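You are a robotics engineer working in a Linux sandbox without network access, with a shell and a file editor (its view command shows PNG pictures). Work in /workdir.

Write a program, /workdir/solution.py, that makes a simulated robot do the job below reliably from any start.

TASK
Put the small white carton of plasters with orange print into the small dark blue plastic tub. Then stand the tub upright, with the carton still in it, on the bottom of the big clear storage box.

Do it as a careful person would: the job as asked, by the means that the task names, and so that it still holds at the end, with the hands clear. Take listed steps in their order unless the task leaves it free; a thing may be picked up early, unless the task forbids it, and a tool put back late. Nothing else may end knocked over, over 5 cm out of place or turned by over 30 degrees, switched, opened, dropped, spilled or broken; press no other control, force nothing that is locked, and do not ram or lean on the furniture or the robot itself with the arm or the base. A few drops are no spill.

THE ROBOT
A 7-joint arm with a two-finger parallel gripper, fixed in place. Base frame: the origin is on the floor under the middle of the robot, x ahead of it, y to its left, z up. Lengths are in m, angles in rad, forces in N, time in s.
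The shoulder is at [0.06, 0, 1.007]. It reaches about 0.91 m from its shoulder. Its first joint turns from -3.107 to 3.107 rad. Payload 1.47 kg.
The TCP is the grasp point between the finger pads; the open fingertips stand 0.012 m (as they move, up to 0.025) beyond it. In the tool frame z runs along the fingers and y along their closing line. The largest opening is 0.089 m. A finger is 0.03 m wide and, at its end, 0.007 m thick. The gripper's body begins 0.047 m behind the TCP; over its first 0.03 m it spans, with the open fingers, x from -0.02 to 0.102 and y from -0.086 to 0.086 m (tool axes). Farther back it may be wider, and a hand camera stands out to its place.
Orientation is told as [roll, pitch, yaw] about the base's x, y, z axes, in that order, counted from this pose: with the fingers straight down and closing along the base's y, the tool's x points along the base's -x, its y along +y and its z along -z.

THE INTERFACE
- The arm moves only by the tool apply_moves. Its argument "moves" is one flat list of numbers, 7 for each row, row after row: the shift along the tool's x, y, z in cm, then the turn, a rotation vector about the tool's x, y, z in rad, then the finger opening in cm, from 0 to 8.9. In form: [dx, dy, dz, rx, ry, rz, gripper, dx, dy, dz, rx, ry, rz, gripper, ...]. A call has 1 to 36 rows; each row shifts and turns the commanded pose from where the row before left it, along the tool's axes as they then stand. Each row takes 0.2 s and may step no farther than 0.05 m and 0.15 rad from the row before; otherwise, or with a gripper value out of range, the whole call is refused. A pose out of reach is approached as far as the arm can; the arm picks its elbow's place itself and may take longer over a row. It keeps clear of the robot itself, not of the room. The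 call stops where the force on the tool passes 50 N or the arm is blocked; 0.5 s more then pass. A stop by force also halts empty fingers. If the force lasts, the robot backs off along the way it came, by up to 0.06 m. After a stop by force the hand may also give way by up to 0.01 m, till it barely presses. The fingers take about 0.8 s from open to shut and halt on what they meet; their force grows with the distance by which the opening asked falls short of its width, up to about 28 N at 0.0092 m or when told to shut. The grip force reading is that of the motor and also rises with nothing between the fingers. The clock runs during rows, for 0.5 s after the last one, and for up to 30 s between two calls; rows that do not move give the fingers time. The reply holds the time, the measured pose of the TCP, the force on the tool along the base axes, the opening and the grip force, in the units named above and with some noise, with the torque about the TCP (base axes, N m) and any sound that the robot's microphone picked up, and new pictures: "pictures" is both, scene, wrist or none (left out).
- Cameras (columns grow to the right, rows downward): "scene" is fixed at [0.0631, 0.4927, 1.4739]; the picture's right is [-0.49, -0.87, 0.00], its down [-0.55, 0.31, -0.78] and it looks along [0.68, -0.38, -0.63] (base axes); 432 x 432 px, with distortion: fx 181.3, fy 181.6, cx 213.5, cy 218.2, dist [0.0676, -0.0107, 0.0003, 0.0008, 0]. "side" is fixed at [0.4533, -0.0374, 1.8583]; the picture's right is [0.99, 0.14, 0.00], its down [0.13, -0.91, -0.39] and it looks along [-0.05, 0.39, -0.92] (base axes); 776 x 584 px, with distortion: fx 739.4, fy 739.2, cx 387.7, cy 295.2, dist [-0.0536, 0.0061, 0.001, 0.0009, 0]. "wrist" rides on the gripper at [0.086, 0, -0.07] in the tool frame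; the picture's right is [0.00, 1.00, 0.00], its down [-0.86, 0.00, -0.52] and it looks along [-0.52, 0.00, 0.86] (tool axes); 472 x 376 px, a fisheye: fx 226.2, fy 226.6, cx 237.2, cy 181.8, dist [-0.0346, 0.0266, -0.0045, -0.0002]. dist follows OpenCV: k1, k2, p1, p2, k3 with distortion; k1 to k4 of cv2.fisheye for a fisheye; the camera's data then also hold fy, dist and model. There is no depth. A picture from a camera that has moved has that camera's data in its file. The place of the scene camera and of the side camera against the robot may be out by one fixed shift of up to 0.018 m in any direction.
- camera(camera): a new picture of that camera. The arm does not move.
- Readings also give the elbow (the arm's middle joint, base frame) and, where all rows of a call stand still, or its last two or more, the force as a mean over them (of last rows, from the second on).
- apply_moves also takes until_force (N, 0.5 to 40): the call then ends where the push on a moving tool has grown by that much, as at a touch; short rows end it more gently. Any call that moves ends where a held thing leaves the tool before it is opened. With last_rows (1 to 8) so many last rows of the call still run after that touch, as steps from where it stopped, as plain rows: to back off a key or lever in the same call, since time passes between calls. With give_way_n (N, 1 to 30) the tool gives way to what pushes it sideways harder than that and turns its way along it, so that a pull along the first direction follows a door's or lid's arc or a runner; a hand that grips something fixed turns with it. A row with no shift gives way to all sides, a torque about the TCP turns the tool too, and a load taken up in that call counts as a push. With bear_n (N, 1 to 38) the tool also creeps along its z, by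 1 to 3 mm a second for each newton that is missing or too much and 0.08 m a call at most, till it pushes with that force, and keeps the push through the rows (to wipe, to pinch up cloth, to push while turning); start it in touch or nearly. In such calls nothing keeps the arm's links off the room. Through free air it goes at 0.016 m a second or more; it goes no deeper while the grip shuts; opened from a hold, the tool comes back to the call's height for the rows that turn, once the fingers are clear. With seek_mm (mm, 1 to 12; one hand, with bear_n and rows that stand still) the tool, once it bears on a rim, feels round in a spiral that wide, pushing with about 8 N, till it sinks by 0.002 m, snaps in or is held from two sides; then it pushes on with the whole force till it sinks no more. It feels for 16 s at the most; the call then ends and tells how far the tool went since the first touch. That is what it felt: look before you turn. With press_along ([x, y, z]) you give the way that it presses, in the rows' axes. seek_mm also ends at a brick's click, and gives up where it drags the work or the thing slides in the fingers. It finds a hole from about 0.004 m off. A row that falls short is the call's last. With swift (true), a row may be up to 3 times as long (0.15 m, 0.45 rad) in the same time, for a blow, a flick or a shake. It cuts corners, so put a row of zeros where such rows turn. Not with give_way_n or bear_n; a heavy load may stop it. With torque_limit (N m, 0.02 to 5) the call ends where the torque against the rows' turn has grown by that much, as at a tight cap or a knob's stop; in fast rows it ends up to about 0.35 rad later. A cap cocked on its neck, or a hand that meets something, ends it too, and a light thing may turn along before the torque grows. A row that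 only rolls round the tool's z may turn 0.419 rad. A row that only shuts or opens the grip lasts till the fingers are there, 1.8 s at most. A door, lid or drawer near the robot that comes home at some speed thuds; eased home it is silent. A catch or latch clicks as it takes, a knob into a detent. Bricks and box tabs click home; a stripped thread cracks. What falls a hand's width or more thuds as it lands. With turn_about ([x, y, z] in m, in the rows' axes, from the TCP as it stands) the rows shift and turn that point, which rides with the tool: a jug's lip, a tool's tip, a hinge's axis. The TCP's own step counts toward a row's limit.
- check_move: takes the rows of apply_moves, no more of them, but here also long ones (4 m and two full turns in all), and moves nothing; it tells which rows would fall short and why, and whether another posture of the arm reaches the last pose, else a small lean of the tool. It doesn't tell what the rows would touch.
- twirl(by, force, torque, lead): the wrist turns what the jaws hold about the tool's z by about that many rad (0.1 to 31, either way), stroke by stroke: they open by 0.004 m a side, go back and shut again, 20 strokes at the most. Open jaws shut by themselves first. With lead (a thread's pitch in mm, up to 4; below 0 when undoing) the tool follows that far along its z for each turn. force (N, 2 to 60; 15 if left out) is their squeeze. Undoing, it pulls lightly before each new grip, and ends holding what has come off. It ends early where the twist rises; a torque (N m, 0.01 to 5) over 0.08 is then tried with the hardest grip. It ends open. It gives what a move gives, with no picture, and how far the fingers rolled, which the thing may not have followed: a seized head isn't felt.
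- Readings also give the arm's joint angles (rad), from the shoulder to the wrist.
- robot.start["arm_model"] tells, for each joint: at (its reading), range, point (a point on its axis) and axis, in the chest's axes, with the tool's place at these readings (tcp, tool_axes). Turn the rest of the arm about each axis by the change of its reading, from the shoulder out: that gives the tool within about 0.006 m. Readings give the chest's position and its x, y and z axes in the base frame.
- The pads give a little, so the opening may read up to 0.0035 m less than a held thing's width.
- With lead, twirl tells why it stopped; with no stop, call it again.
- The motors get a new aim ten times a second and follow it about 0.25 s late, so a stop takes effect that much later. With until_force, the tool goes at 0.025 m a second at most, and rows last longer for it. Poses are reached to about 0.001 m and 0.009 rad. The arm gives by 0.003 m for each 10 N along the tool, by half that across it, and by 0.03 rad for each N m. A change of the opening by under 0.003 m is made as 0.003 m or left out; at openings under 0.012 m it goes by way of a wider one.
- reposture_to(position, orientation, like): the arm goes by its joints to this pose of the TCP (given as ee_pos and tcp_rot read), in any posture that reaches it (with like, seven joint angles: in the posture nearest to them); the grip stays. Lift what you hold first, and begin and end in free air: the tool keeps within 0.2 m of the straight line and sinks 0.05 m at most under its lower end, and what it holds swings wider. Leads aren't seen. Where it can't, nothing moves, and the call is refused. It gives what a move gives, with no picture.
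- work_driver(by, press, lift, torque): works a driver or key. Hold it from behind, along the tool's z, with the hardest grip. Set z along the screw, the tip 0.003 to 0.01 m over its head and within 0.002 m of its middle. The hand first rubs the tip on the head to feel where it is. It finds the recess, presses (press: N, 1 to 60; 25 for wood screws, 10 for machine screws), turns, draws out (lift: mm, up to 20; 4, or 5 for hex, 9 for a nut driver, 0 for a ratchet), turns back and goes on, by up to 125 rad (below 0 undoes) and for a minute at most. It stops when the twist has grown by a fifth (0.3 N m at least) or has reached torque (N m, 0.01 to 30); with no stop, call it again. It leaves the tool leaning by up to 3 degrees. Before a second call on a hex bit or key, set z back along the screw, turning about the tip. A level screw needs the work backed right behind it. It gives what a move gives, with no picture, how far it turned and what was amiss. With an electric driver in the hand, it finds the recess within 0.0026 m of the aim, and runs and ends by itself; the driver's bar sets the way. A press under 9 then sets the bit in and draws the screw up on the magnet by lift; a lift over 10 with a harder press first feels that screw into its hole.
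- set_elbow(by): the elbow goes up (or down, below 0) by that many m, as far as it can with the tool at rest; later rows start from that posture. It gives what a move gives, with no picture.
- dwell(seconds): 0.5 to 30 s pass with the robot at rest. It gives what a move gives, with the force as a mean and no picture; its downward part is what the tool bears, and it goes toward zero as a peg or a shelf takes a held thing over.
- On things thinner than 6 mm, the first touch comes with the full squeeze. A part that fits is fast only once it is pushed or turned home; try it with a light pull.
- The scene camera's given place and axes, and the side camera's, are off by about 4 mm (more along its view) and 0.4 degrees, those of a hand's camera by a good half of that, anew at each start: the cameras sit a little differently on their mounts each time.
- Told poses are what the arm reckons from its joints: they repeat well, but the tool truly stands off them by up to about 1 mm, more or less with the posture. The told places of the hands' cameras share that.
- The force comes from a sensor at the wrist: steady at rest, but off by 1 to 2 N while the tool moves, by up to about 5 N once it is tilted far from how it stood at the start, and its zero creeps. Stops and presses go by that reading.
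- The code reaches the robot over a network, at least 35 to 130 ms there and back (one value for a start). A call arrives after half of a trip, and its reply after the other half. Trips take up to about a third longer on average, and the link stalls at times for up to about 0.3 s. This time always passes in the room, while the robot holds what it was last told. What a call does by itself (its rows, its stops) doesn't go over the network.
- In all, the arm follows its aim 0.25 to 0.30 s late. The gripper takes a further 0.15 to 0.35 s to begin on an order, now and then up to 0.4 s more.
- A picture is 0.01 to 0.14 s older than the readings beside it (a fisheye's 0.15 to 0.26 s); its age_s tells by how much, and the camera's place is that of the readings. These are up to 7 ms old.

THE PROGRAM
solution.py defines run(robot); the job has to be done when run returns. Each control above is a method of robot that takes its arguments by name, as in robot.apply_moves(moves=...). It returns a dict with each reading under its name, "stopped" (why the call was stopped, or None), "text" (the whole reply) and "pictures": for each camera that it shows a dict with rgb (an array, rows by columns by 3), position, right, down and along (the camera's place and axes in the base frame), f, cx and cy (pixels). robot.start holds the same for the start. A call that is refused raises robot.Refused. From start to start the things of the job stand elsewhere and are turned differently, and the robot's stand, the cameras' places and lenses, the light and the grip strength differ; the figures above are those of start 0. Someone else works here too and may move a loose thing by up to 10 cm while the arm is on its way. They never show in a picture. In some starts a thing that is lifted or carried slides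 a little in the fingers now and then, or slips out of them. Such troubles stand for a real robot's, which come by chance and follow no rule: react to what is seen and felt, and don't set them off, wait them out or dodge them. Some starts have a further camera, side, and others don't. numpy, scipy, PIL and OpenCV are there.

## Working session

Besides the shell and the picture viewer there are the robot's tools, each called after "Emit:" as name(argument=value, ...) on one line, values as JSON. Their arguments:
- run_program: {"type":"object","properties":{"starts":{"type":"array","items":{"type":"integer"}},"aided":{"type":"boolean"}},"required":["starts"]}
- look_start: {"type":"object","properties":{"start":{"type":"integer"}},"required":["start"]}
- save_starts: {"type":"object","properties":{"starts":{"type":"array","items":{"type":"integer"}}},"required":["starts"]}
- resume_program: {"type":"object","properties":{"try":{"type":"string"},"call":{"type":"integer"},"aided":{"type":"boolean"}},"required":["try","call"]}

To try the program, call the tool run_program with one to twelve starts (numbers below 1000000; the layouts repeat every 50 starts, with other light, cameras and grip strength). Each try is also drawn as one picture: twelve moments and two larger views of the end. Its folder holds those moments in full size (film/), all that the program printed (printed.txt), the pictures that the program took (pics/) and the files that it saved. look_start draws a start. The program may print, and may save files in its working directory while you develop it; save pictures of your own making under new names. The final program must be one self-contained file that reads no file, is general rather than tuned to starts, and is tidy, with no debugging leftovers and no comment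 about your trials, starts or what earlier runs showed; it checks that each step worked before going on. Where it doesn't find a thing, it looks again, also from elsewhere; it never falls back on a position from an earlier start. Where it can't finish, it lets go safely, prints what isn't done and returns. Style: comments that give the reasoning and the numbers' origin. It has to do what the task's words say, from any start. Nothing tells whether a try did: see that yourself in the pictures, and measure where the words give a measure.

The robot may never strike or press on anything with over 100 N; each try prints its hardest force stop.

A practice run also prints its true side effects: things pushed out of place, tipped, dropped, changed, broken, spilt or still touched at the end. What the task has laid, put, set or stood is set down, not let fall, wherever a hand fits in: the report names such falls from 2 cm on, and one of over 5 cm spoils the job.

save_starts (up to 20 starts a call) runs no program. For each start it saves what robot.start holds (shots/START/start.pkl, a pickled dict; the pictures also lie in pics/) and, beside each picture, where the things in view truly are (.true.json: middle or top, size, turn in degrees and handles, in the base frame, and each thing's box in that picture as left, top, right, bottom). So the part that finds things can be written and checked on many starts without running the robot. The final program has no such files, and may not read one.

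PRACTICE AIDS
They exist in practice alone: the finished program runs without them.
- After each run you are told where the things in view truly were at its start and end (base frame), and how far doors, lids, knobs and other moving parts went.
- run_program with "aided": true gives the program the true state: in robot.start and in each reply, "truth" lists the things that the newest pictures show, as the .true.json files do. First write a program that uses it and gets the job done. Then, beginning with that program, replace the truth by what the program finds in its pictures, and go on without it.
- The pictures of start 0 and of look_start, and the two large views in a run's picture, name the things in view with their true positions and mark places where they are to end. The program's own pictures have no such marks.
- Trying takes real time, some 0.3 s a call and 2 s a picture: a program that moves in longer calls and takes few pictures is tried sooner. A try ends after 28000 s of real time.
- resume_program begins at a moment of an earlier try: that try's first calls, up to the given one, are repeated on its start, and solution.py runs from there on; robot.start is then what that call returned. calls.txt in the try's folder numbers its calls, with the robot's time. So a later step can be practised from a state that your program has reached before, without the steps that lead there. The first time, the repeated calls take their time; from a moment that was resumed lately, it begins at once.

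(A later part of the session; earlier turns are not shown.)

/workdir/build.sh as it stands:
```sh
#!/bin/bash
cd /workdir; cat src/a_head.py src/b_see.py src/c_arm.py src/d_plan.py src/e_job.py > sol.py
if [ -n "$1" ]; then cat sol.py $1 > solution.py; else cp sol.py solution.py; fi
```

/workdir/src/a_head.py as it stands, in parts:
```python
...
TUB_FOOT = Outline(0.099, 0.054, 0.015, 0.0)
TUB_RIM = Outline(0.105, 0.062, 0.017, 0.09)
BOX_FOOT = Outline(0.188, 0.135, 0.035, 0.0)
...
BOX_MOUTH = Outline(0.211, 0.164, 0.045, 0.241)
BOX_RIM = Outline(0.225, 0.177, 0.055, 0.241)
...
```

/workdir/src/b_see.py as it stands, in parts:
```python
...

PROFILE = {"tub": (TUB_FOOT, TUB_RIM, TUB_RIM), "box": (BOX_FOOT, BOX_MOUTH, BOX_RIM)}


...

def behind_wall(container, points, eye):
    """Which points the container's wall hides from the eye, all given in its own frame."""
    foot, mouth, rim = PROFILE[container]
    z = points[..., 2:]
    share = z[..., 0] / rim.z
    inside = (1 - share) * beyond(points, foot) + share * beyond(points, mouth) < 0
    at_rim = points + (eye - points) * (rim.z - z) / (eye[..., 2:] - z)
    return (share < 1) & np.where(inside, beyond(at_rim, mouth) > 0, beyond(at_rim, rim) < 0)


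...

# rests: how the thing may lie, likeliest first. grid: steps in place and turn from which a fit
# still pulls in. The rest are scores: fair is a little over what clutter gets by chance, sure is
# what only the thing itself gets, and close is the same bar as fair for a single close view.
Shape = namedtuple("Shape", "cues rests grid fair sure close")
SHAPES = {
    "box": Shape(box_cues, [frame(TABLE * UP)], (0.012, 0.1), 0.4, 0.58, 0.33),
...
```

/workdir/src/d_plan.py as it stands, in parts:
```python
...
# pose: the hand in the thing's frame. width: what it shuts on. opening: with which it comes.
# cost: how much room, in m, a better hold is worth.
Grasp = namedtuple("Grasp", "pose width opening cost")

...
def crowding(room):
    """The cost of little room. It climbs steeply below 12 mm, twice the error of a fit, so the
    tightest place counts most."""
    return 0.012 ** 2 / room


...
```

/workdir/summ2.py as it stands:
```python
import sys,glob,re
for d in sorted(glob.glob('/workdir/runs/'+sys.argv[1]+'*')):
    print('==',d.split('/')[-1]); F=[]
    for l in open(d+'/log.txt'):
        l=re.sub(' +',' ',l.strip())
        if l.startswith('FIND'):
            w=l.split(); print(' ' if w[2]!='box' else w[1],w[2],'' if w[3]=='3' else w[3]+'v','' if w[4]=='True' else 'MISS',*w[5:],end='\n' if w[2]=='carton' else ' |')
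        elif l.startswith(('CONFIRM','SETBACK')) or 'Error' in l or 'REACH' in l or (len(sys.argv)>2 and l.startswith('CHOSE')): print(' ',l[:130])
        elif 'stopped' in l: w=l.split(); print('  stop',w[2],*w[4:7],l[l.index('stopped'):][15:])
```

```bash
cd /workdir && python - <<'EOF'
import re
a=open('src/a_head.py').read(); b=open('src/b_see.py').read(); d=open('src/d_plan.py').read()
p='PROFILE = {"tub": (TUB_FOOT, TUB_RIM, TUB_RIM), "box": (BOX_FOOT, BOX_MOUTH, BOX_RIM)}\n'
assert p in b
b=b.replace(p+'\n\n','')
old='''def behind_wall(container, points, eye):'''
b=b.replace(old,'''# The foot of each container, and the inner and the outer edge of its rim.
'''+p+'''

'''+old)
old=b[b.index('# rests: how the thing may lie'):b.index('Shape = namedtuple')]
b=b.replace(old,'''# rests: how the thing may lie, likeliest first. grid: steps in place and turn from which a fit
# still pulls in. The others are scores. fair is a little over what clutter gets by chance, and
# sure is what only the thing itself gets. close is what it has to get in a single close view,
# where the hand and its load hide much of it.
''')
old='''# cost: how much room, in m, a better hold is worth.
'''
assert old in d
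d=d.replace(old,'''# cost: how poor the hold is. All costs share one scale, that of crowding() below.
''')
open('src/b_see.py','w').write(b); open('src/d_plan.py','w').write(d)
EOF
./build.sh; awk 'length>100{print FILENAME": "FNR}' solution.py; python -m pyflakes solution.py 2>&1 | head; python -m pycodestyle --max-line-length=100 solution.py 2>&1 | head; grep -n -B3 -A2 '^# -----' solution.py | head -60; tail -c 200 solution.py | od -c | tail -3
cp dev6.py dev.py; ./build.sh dev.py
```

```text
python3.13: No module named pyflakes
python3.13: No module named pycodestyle
38-    """A step did not go as planned; the next round looks again."""
39-
40-
41:# ---------------------------------------------------------------------------------- geometry
42-
43-def frame(place=(0, 0, 0), roll=0.0, pitch=0.0, yaw=0.0):
--
190-    return (cuboids * pose[2, :3]).min(axis=1).sum(axis=1).min() + pose[2, 3] - TABLE
191-
192-
193:# ------------------------------------------------------------------------------------- seeing
194-
195-class View:
--
487-            break
488-    return pose if merit > shape.fair else None
489-
490:# ------------------------------------------------------------------------------------ the arm
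491-
492-class Arm:
--
599-                                               like=[float(value) for value in like])
600-
601-
602:# ----------------------------------------------------------------------------------- planning
603-
604-class Space:
--
761-    return [pair[1:] for pair in sorted(pairs, key=lambda option: option[0])]
762-
763-
764:# ------------------------------------------------------------------------------------ the job
765-
766-BUMP = 6.0      # well over the force reading's 2 N of wander plus the tub's 1.3 N of weight
0000260   e       {   S   T   E   P   S   [   n   a   m   e   ]   .   i
0000300   n   t   o   }   .   "   )  \n
0000310
```

Emit:
run_program(starts=[328], aided=true)

```text
start 328: the program ran to its end; ended at 201 s after 69 calls; force stops 0; side effects: none; picture: runs/021_start328/film.png
truly, at the start (base frame, m): box of plasters middle [0.275, 0.235, 0.812], turned 0.0 degrees; small plastic tub middle [0.44, 0.232, 0.805], turned -4.0 degrees; storage box top [0.497, 0.449, 0.764], turned -1.0 degrees; face mask middle [0.358, 0.015, 0.775], its own corners [[0.297, -0.019, 0.771], [0.434, -0.027, 0.768], [0.38, 0.105, 0.786], [0.281, 0.013, 0.772]], 100% lying open; face mask middle [0.445, 0.021, 0.78], its own corners [[0.438, 0.089, 0.778], [0.519, -0.023, 0.778], [0.377, -0.043, 0.774], [0.418, 0.09, 0.782]], 100% lying open; face mask middle [0.327, -0.007, 0.782], its own corners [[0.41, -0.016, 0.782], [0.303, -0.091, 0.779], [0.258, 0.058, 0.779], [0.393, 0.027, 0.785]], 100% lying open; face mask middle [0.289, 0.106, 0.774], its own corners [[0.214, 0.105, 0.761], [0.329, 0.18, 0.772], [0.358, 0.041, 0.788], [0.224, 0.08, 0.764]], 100% lying open; face mask middle [0.398, 0.093, 0.763], its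 own corners [[0.401, 0.169, 0.761], [0.481, 0.064, 0.761], [0.33, 0.026, 0.766], [0.372, 0.166, 0.761]], 100% lying open; face mask middle [0.427, 0.077, 0.771], its own corners [[0.354, 0.068, 0.767], [0.47, 0.152, 0.779], [0.493, 0.011, 0.766], [0.36, 0.044, 0.767]], 100% lying open; face mask middle [0.371, 0.12, 0.772], its own corners [[0.435, 0.16, 0.762], [0.302, 0.172, 0.761], [0.354, 0.026, 0.772], [0.441, 0.142, 0.782]], 100% lying open; face mask middle [0.565, 0.07, 0.796], its own corners [[0.643, 0.043, 0.794], [0.524, -0.004, 0.781], [0.51, 0.149, 0.807], [0.635, 0.078, 0.797]], 100% lying open; face mask middle [0.256, 0.003, 0.761], its own corners [[0.193, -0.021, 0.751], [0.312, -0.065, 0.765], [0.291, 0.089, 0.764], [0.187, 0.009, 0.734]], 100% lying open; face mask middle [0.479, 0.024, 0.776], its own corners [[0.413, 0.058, 0.786], [0.466, -0.061, 0.761], [0.57, 0.051, 0.786], [0.423, 0.079, 0.782]], 100% lying open; face mask middle [0.457, 0.071, 0.765], its own corners [[0.436, -0.001, 0.764], [0.54, 0.089, 0.765], [0.413, 0.155, 0.762], [0.411, 0.013, 0.766]], 100% lying open; face mask middle [0.574, -0.011, 0.794], its own corners [[0.632, 0.02, 0.796], [0.576, -0.092, 0.768], [0.484, 0.012, 0.801], [0.615, 0.058, 0.798]], 100% lying open; face mask middle [0.581, 0.02, 0.771], its own corners [[0.588, -0.058, 0.761], [0.503, 0.055, 0.775], [0.641, 0.092, 0.782], [0.626, -0.044, 0.762]], 100% lying open
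truly, at the end (base frame, m): box of plasters middle [0.554, 0.433, 0.819], turned 16.0 degrees; small plastic tub middle [0.515, 0.45, 0.809], turned -1.0 degrees; storage box top [0.497, 0.449, 0.764], turned -1.0 degrees; left box latch middle [0.25, 0.452, 0.972], turned to 150.1 degrees (shut 0.0, open 150.0); storage box middle [0.497, 0.449, 0.882], turned -1.0 degrees; right box latch middle [0.737, 0.446, 0.968], turned to 176.0 degrees (shut 0.0, open 150.0); storage box lid middle [0.501, 0.703, 0.907], turned -1.0 degrees; face mask middle [0.63, 0.199, 0.787], its own corners [[0.687, 0.152, 0.78], [0.625, 0.283, 0.804], [0.543, 0.167, 0.787], [0.68, 0.143, 0.782]], 100% lying open
truly, parts that move: left box latch turns from 0 (shut) to 150 (open) degrees: 150.1 at the start, 150.1 to 150.1 on the way, 150.1 at the end; right box latch turns from 0 (shut) to 150 (open) degrees: 176 at the start, 176 to 176 on the way, 176 at the end; power strip switch turns from -12 (shut) to 12 (open) degrees: -12 at the start, -12 to -12 on the way, -12 at the end
Done: the tub stands in the box with the carton in it.
```

```bash
cd /workdir && ls runs | tail -3 && python summ2.py 021 c 2>&1 | tail -30; sed -i -e '$a\\' src/b_see.py; tail -c 80 src/b_see.py | od -c | tail -4
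```

```text
020_start463
020_start467
021_start328
== 021_start328
s0_ box   0.62 -2 1 0 0.0 14s |  tub   0.78 -3 -1 3 0.5 12s |  carton   0.88 -3 1 0 0.1 12s
  CHOSE carton 0.026 [0. 0. 0.03] [ 0. -0.26 0. ] [-0.04 0.016] [-0.01 -0.27 0.23] t 12.8
  CONFIRM near_carton 0.75 1 1 0 0.1 moved 4
  CONFIRM carry_tub 0.72 -3 -1 3 1.2 moved 1
  stop 9.0 [0.476, 0.2119, 0.8609] 33: the force on the tool
s1_ box   0.61 -1 1 0 0.1 0s |  tub   0.77 -2 -0 3 0.6 1s |  carton   0.86 -3 1 4 1.5 1s
  CHOSE tub 0.003 [0.04 0.058 0.065] [ 0.09 -0.26 -0.1 ] [0.015 0. ] [ 0.09 -0.25 -0.04] t 6.5
  CONFIRM near_tub 0.70 -5 0 3 1.4 moved 3
  CONFIRM carry_box 0.39 -3 -1 0 0.4 moved 3
  stop 9.0 [0.4687, 0.3899, 0.8323] 36: the force on the tool
s2_ box   0.59 -3 1 0 0.8 0s |  tub   0.82 -3 1 0 0.9 1s |  carton   0.81 -1 -0 0 0.6 1s
0000040           r   e   t   u   r   n       p   o   s   e       i   f
0000060       m   e   r   i   t       >       s   h   a   p   e   .   f
0000100   a   i   r       e   l   s   e       N   o   n   e  \n  \n  \n
0000120
```

View /workdir/runs/021_start328/film.png

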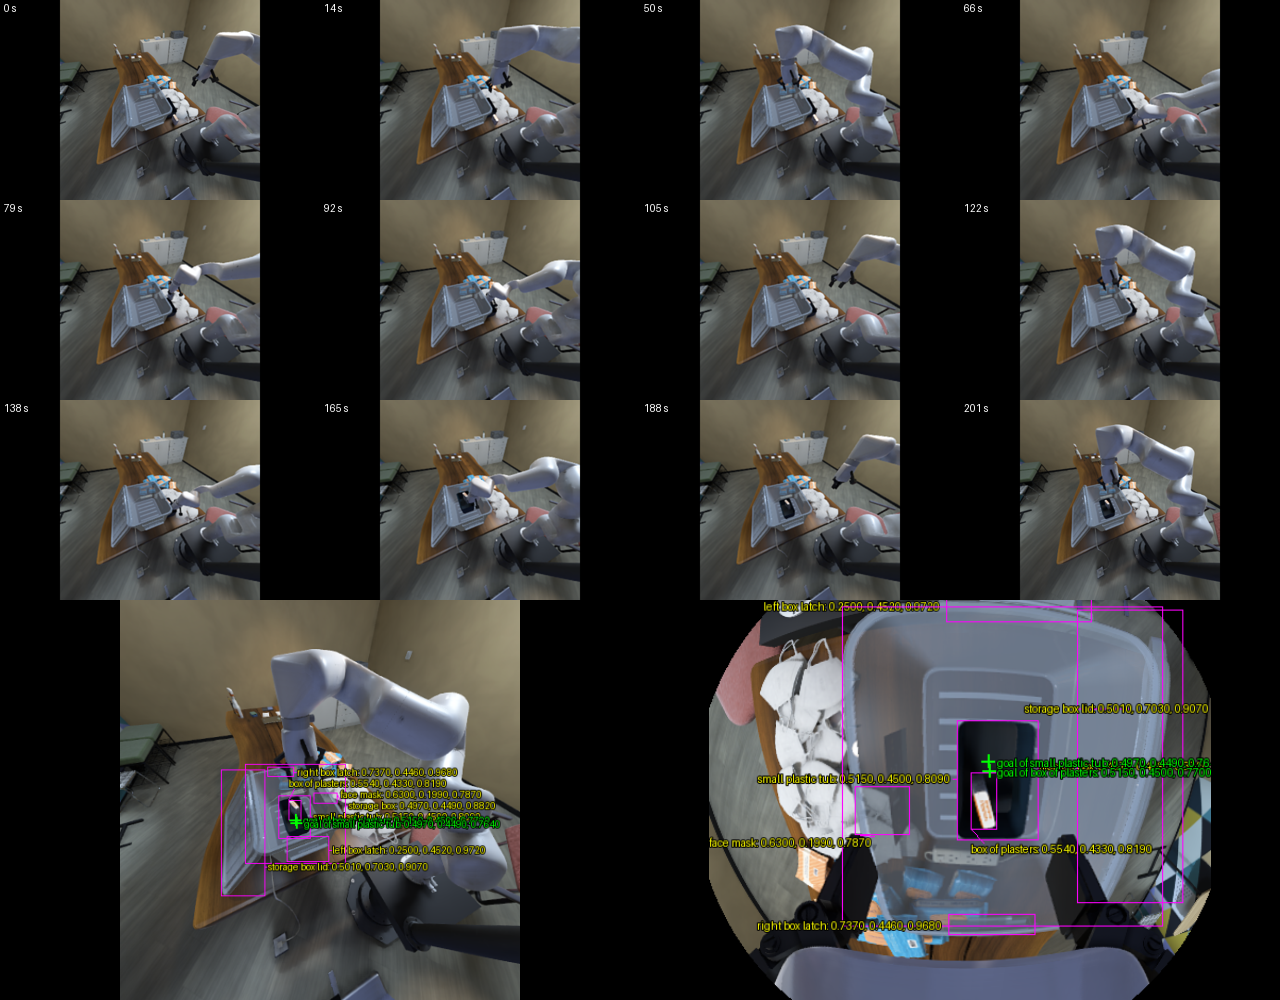

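```bash
cd /workdir && cp dev6.py dev.py && echo "
DROP='tub'" >> dev.py && ./build.sh dev.py && tail -3 solution.py && grep -n -B3 -A2 '^# --.*the arm' solution.py
```

```text
    finally: pickle.dump(r.pics,open('pics.pkl','wb'))

DROP='tub'
488-    return pose if merit > shape.fair else None
489-
490-
491:# ------------------------------------------------------------------------------------ the arm
492-
493-class Arm:
```

Emit:
run_program(starts=[329], aided=true)

```text
start 329: the program ran to its end; ended at 285 s after 94 calls; force stops 0; side effects: none; picture: runs/022_start329/film.png
truly, at the start (base frame, m): box of plasters middle [0.325, 0.235, 0.812], turned 0.0 degrees; small plastic tub middle [0.49, 0.232, 0.805], turned -4.0 degrees; storage box top [0.547, 0.449, 0.764], turned -1.0 degrees; face mask middle [0.377, -0.007, 0.782], its own corners [[0.46, -0.016, 0.782], [0.353, -0.091, 0.779], [0.308, 0.058, 0.779], [0.443, 0.027, 0.785]], 100% lying open; face mask middle [0.408, 0.015, 0.775], its own corners [[0.347, -0.019, 0.771], [0.484, -0.027, 0.768], [0.43, 0.105, 0.786], [0.331, 0.013, 0.772]], 100% lying open; face mask middle [0.495, 0.021, 0.78], its own corners [[0.488, 0.089, 0.778], [0.569, -0.023, 0.778], [0.427, -0.043, 0.774], [0.468, 0.09, 0.782]], 100% lying open; face mask middle [0.306, 0.003, 0.761], its own corners [[0.243, -0.021, 0.751], [0.362, -0.065, 0.765], [0.341, 0.089, 0.764], [0.237, 0.009, 0.734]], 100% lying open; face mask middle [0.448, 0.093, 0.763], its own corners [[0.451, 0.169, 0.761], [0.531, 0.064, 0.761], [0.38, 0.026, 0.766], [0.422, 0.166, 0.761]], 100% lying open; face mask middle [0.339, 0.106, 0.774], its own corners [[0.264, 0.105, 0.761], [0.379, 0.18, 0.772], [0.408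, 0.041, 0.788], [0.274, 0.08, 0.764]], 100% lying open; face mask middle [0.529, 0.024, 0.776], its own corners [[0.463, 0.058, 0.786], [0.516, -0.061, 0.761], [0.62, 0.051, 0.786], [0.473, 0.079, 0.782]], 100% lying open; face mask middle [0.421, 0.12, 0.772], its own corners [[0.485, 0.16, 0.762], [0.352, 0.172, 0.761], [0.404, 0.026, 0.772], [0.491, 0.142, 0.782]], 100% lying open; face mask middle [0.624, -0.011, 0.794], its own corners [[0.682, 0.02, 0.796], [0.626, -0.092, 0.768], [0.534, 0.012, 0.801], [0.665, 0.058, 0.798]], 100% lying open; face mask middle [0.477, 0.077, 0.771], its own corners [[0.404, 0.068, 0.767], [0.52, 0.152, 0.779], [0.543, 0.011, 0.766], [0.41, 0.044, 0.767]], 100% lying open; face mask middle [0.615, 0.07, 0.796], its own corners [[0.693, 0.043, 0.794], [0.574, -0.004, 0.781], [0.56, 0.149, 0.807], [0.685, 0.078, 0.797]], 100% lying open; face mask middle [0.507, 0.071, 0.765], its own corners [[0.486, -0.001, 0.764], [0.59, 0.089, 0.765], [0.463, 0.155, 0.762], [0.461, 0.013, 0.766]], 100% lying open; face mask middle [0.619, -0.011, 0.781], its own corners [[0.564, 0.038, 0.793], [0.6, -0.092, 0.763], [0.711, -0.005, 0.779], [0.595, 0.052, 0.8]], 100% lying open
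truly, at the end (base frame, m): box of plasters middle [0.585, 0.448, 0.819], turned -11.0 degrees; small plastic tub middle [0.574, 0.448, 0.809], turned -1.0 degrees; storage box top [0.547, 0.449, 0.764], turned -1.0 degrees; left box latch middle [0.3, 0.452, 0.972], turned to 150.1 degrees (shut 0.0, open 150.0); storage box middle [0.547, 0.449, 0.882], turned -1.0 degrees; right box latch middle [0.787, 0.446, 0.968], turned to 176.0 degrees (shut 0.0, open 150.0); storage box lid middle [0.551, 0.703, 0.907], turned -1.0 degrees
truly, parts that move: left box latch turns from 0 (shut) to 150 (open) degrees: 150.1 at the start, 150.1 to 150.1 on the way, 150.1 at the end; right box latch turns from 0 (shut) to 150 (open) degrees: 176 at the start, 176 to 176 on the way, 176 at the end; power strip switch turns from -12 (shut) to 12 (open) degrees: -12 at the start, -12 to -12 on the way, -12 at the end
Setback: dev drop from 0.150
Done: the tub stands in the box with the carton in it.
```

```bash
cd /workdir && ./build.sh && cp -r src bak/src_023 && grep -n -i -E "truth|open\(|pickle|import " solution.py; md5sum solution.py; ls runs | sed 's/.*_start//' | sort -n | uniq | tr '\n' ' '
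```

```text
10:from collections import namedtuple
11:from itertools import groupby, product
13:import cv2
14:import numpy as np
15:from scipy.spatial.transform import Rotation
5d191c3834cee3c61b96f0597fe82e6e  solution.py
0 1 2 3 4 5 6 7 8 9 12 14 15 16 21 25 26 52 54 56 57 62 73 102 106 107 152 156 157 202 206 207 310 311 312 313 317 318 319 320 328 329 355 367 369 374 405 417 419 424 455 463 467 
```

Emit:
run_program(starts=[511])

```text
start 511: the program ran to its end; ended at 205 s after 71 calls; force stops 0; side effects: none; picture: runs/023_start511/film.png
truly, at the start (base frame, m): box of plasters middle [0.355, 0.212, 0.812], turned 171.0 degrees; small plastic tub middle [0.54, 0.232, 0.805], turned -4.0 degrees; storage box top [0.597, 0.449, 0.764], turned -1.0 degrees; face mask middle [0.427, -0.007, 0.782], its own corners [[0.51, -0.016, 0.782], [0.403, -0.091, 0.779], [0.358, 0.058, 0.779], [0.493, 0.027, 0.785]], 100% lying open; face mask middle [0.545, 0.021, 0.78], its own corners [[0.538, 0.089, 0.778], [0.619, -0.023, 0.778], [0.477, -0.043, 0.774], [0.518, 0.09, 0.782]], 100% lying open; face mask middle [0.458, 0.015, 0.775], its own corners [[0.397, -0.019, 0.771], [0.534, -0.027, 0.768], [0.48, 0.105, 0.786], [0.381, 0.013, 0.772]], 100% lying open; face mask middle [0.356, 0.003, 0.761], its own corners [[0.293, -0.021, 0.751], [0.412, -0.065, 0.765], [0.391, 0.089, 0.764], [0.287, 0.009, 0.734]], 100% lying open; face mask middle [0.674, -0.011, 0.794], its own corners [[0.732, 0.02, 0.796], [0.676, -0.092, 0.768], [0.584, 0.012, 0.801], [0.715, 0.058, 0.798]], 100% lying open; face mask middle [0.579, 0.024, 0.776], its own corners [[0.513, 0.058, 0.786], [0.566, -0.061, 0.761], [0.67, 0.051, 0.786], [0.523, 0.079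, 0.782]], 100% lying open; face mask middle [0.498, 0.093, 0.763], its own corners [[0.501, 0.169, 0.761], [0.581, 0.064, 0.761], [0.43, 0.026, 0.766], [0.472, 0.166, 0.761]], 100% lying open
truly, at the end (base frame, m): box of plasters middle [0.653, 0.433, 0.819], turned -173.0 degrees; small plastic tub middle [0.612, 0.449, 0.809], turned -1.0 degrees; storage box top [0.597, 0.449, 0.764], turned -1.0 degrees; left box latch middle [0.35, 0.452, 0.972], turned to 150.1 degrees (shut 0.0, open 150.0); storage box middle [0.597, 0.449, 0.882], turned -1.0 degrees; storage box lid middle [0.601, 0.703, 0.907], turned -1.0 degrees; right box latch middle [0.837, 0.446, 0.968], turned to 176.0 degrees (shut 0.0, open 150.0)
truly, parts that move: left box latch turns from 0 (shut) to 150 (open) degrees: 150.1 at the start, 150.1 to 150.1 on the way, 150.1 at the end; right box latch turns from 0 (shut) to 150 (open) degrees: 176 at the start, 176 to 176 on the way, 176 at the end; power strip switch turns from -12 (shut) to 12 (open) degrees: -12 at the start, -12 to -12 on the way, -12 at the end
Done: the tub stands in the box with the carton in it.
```

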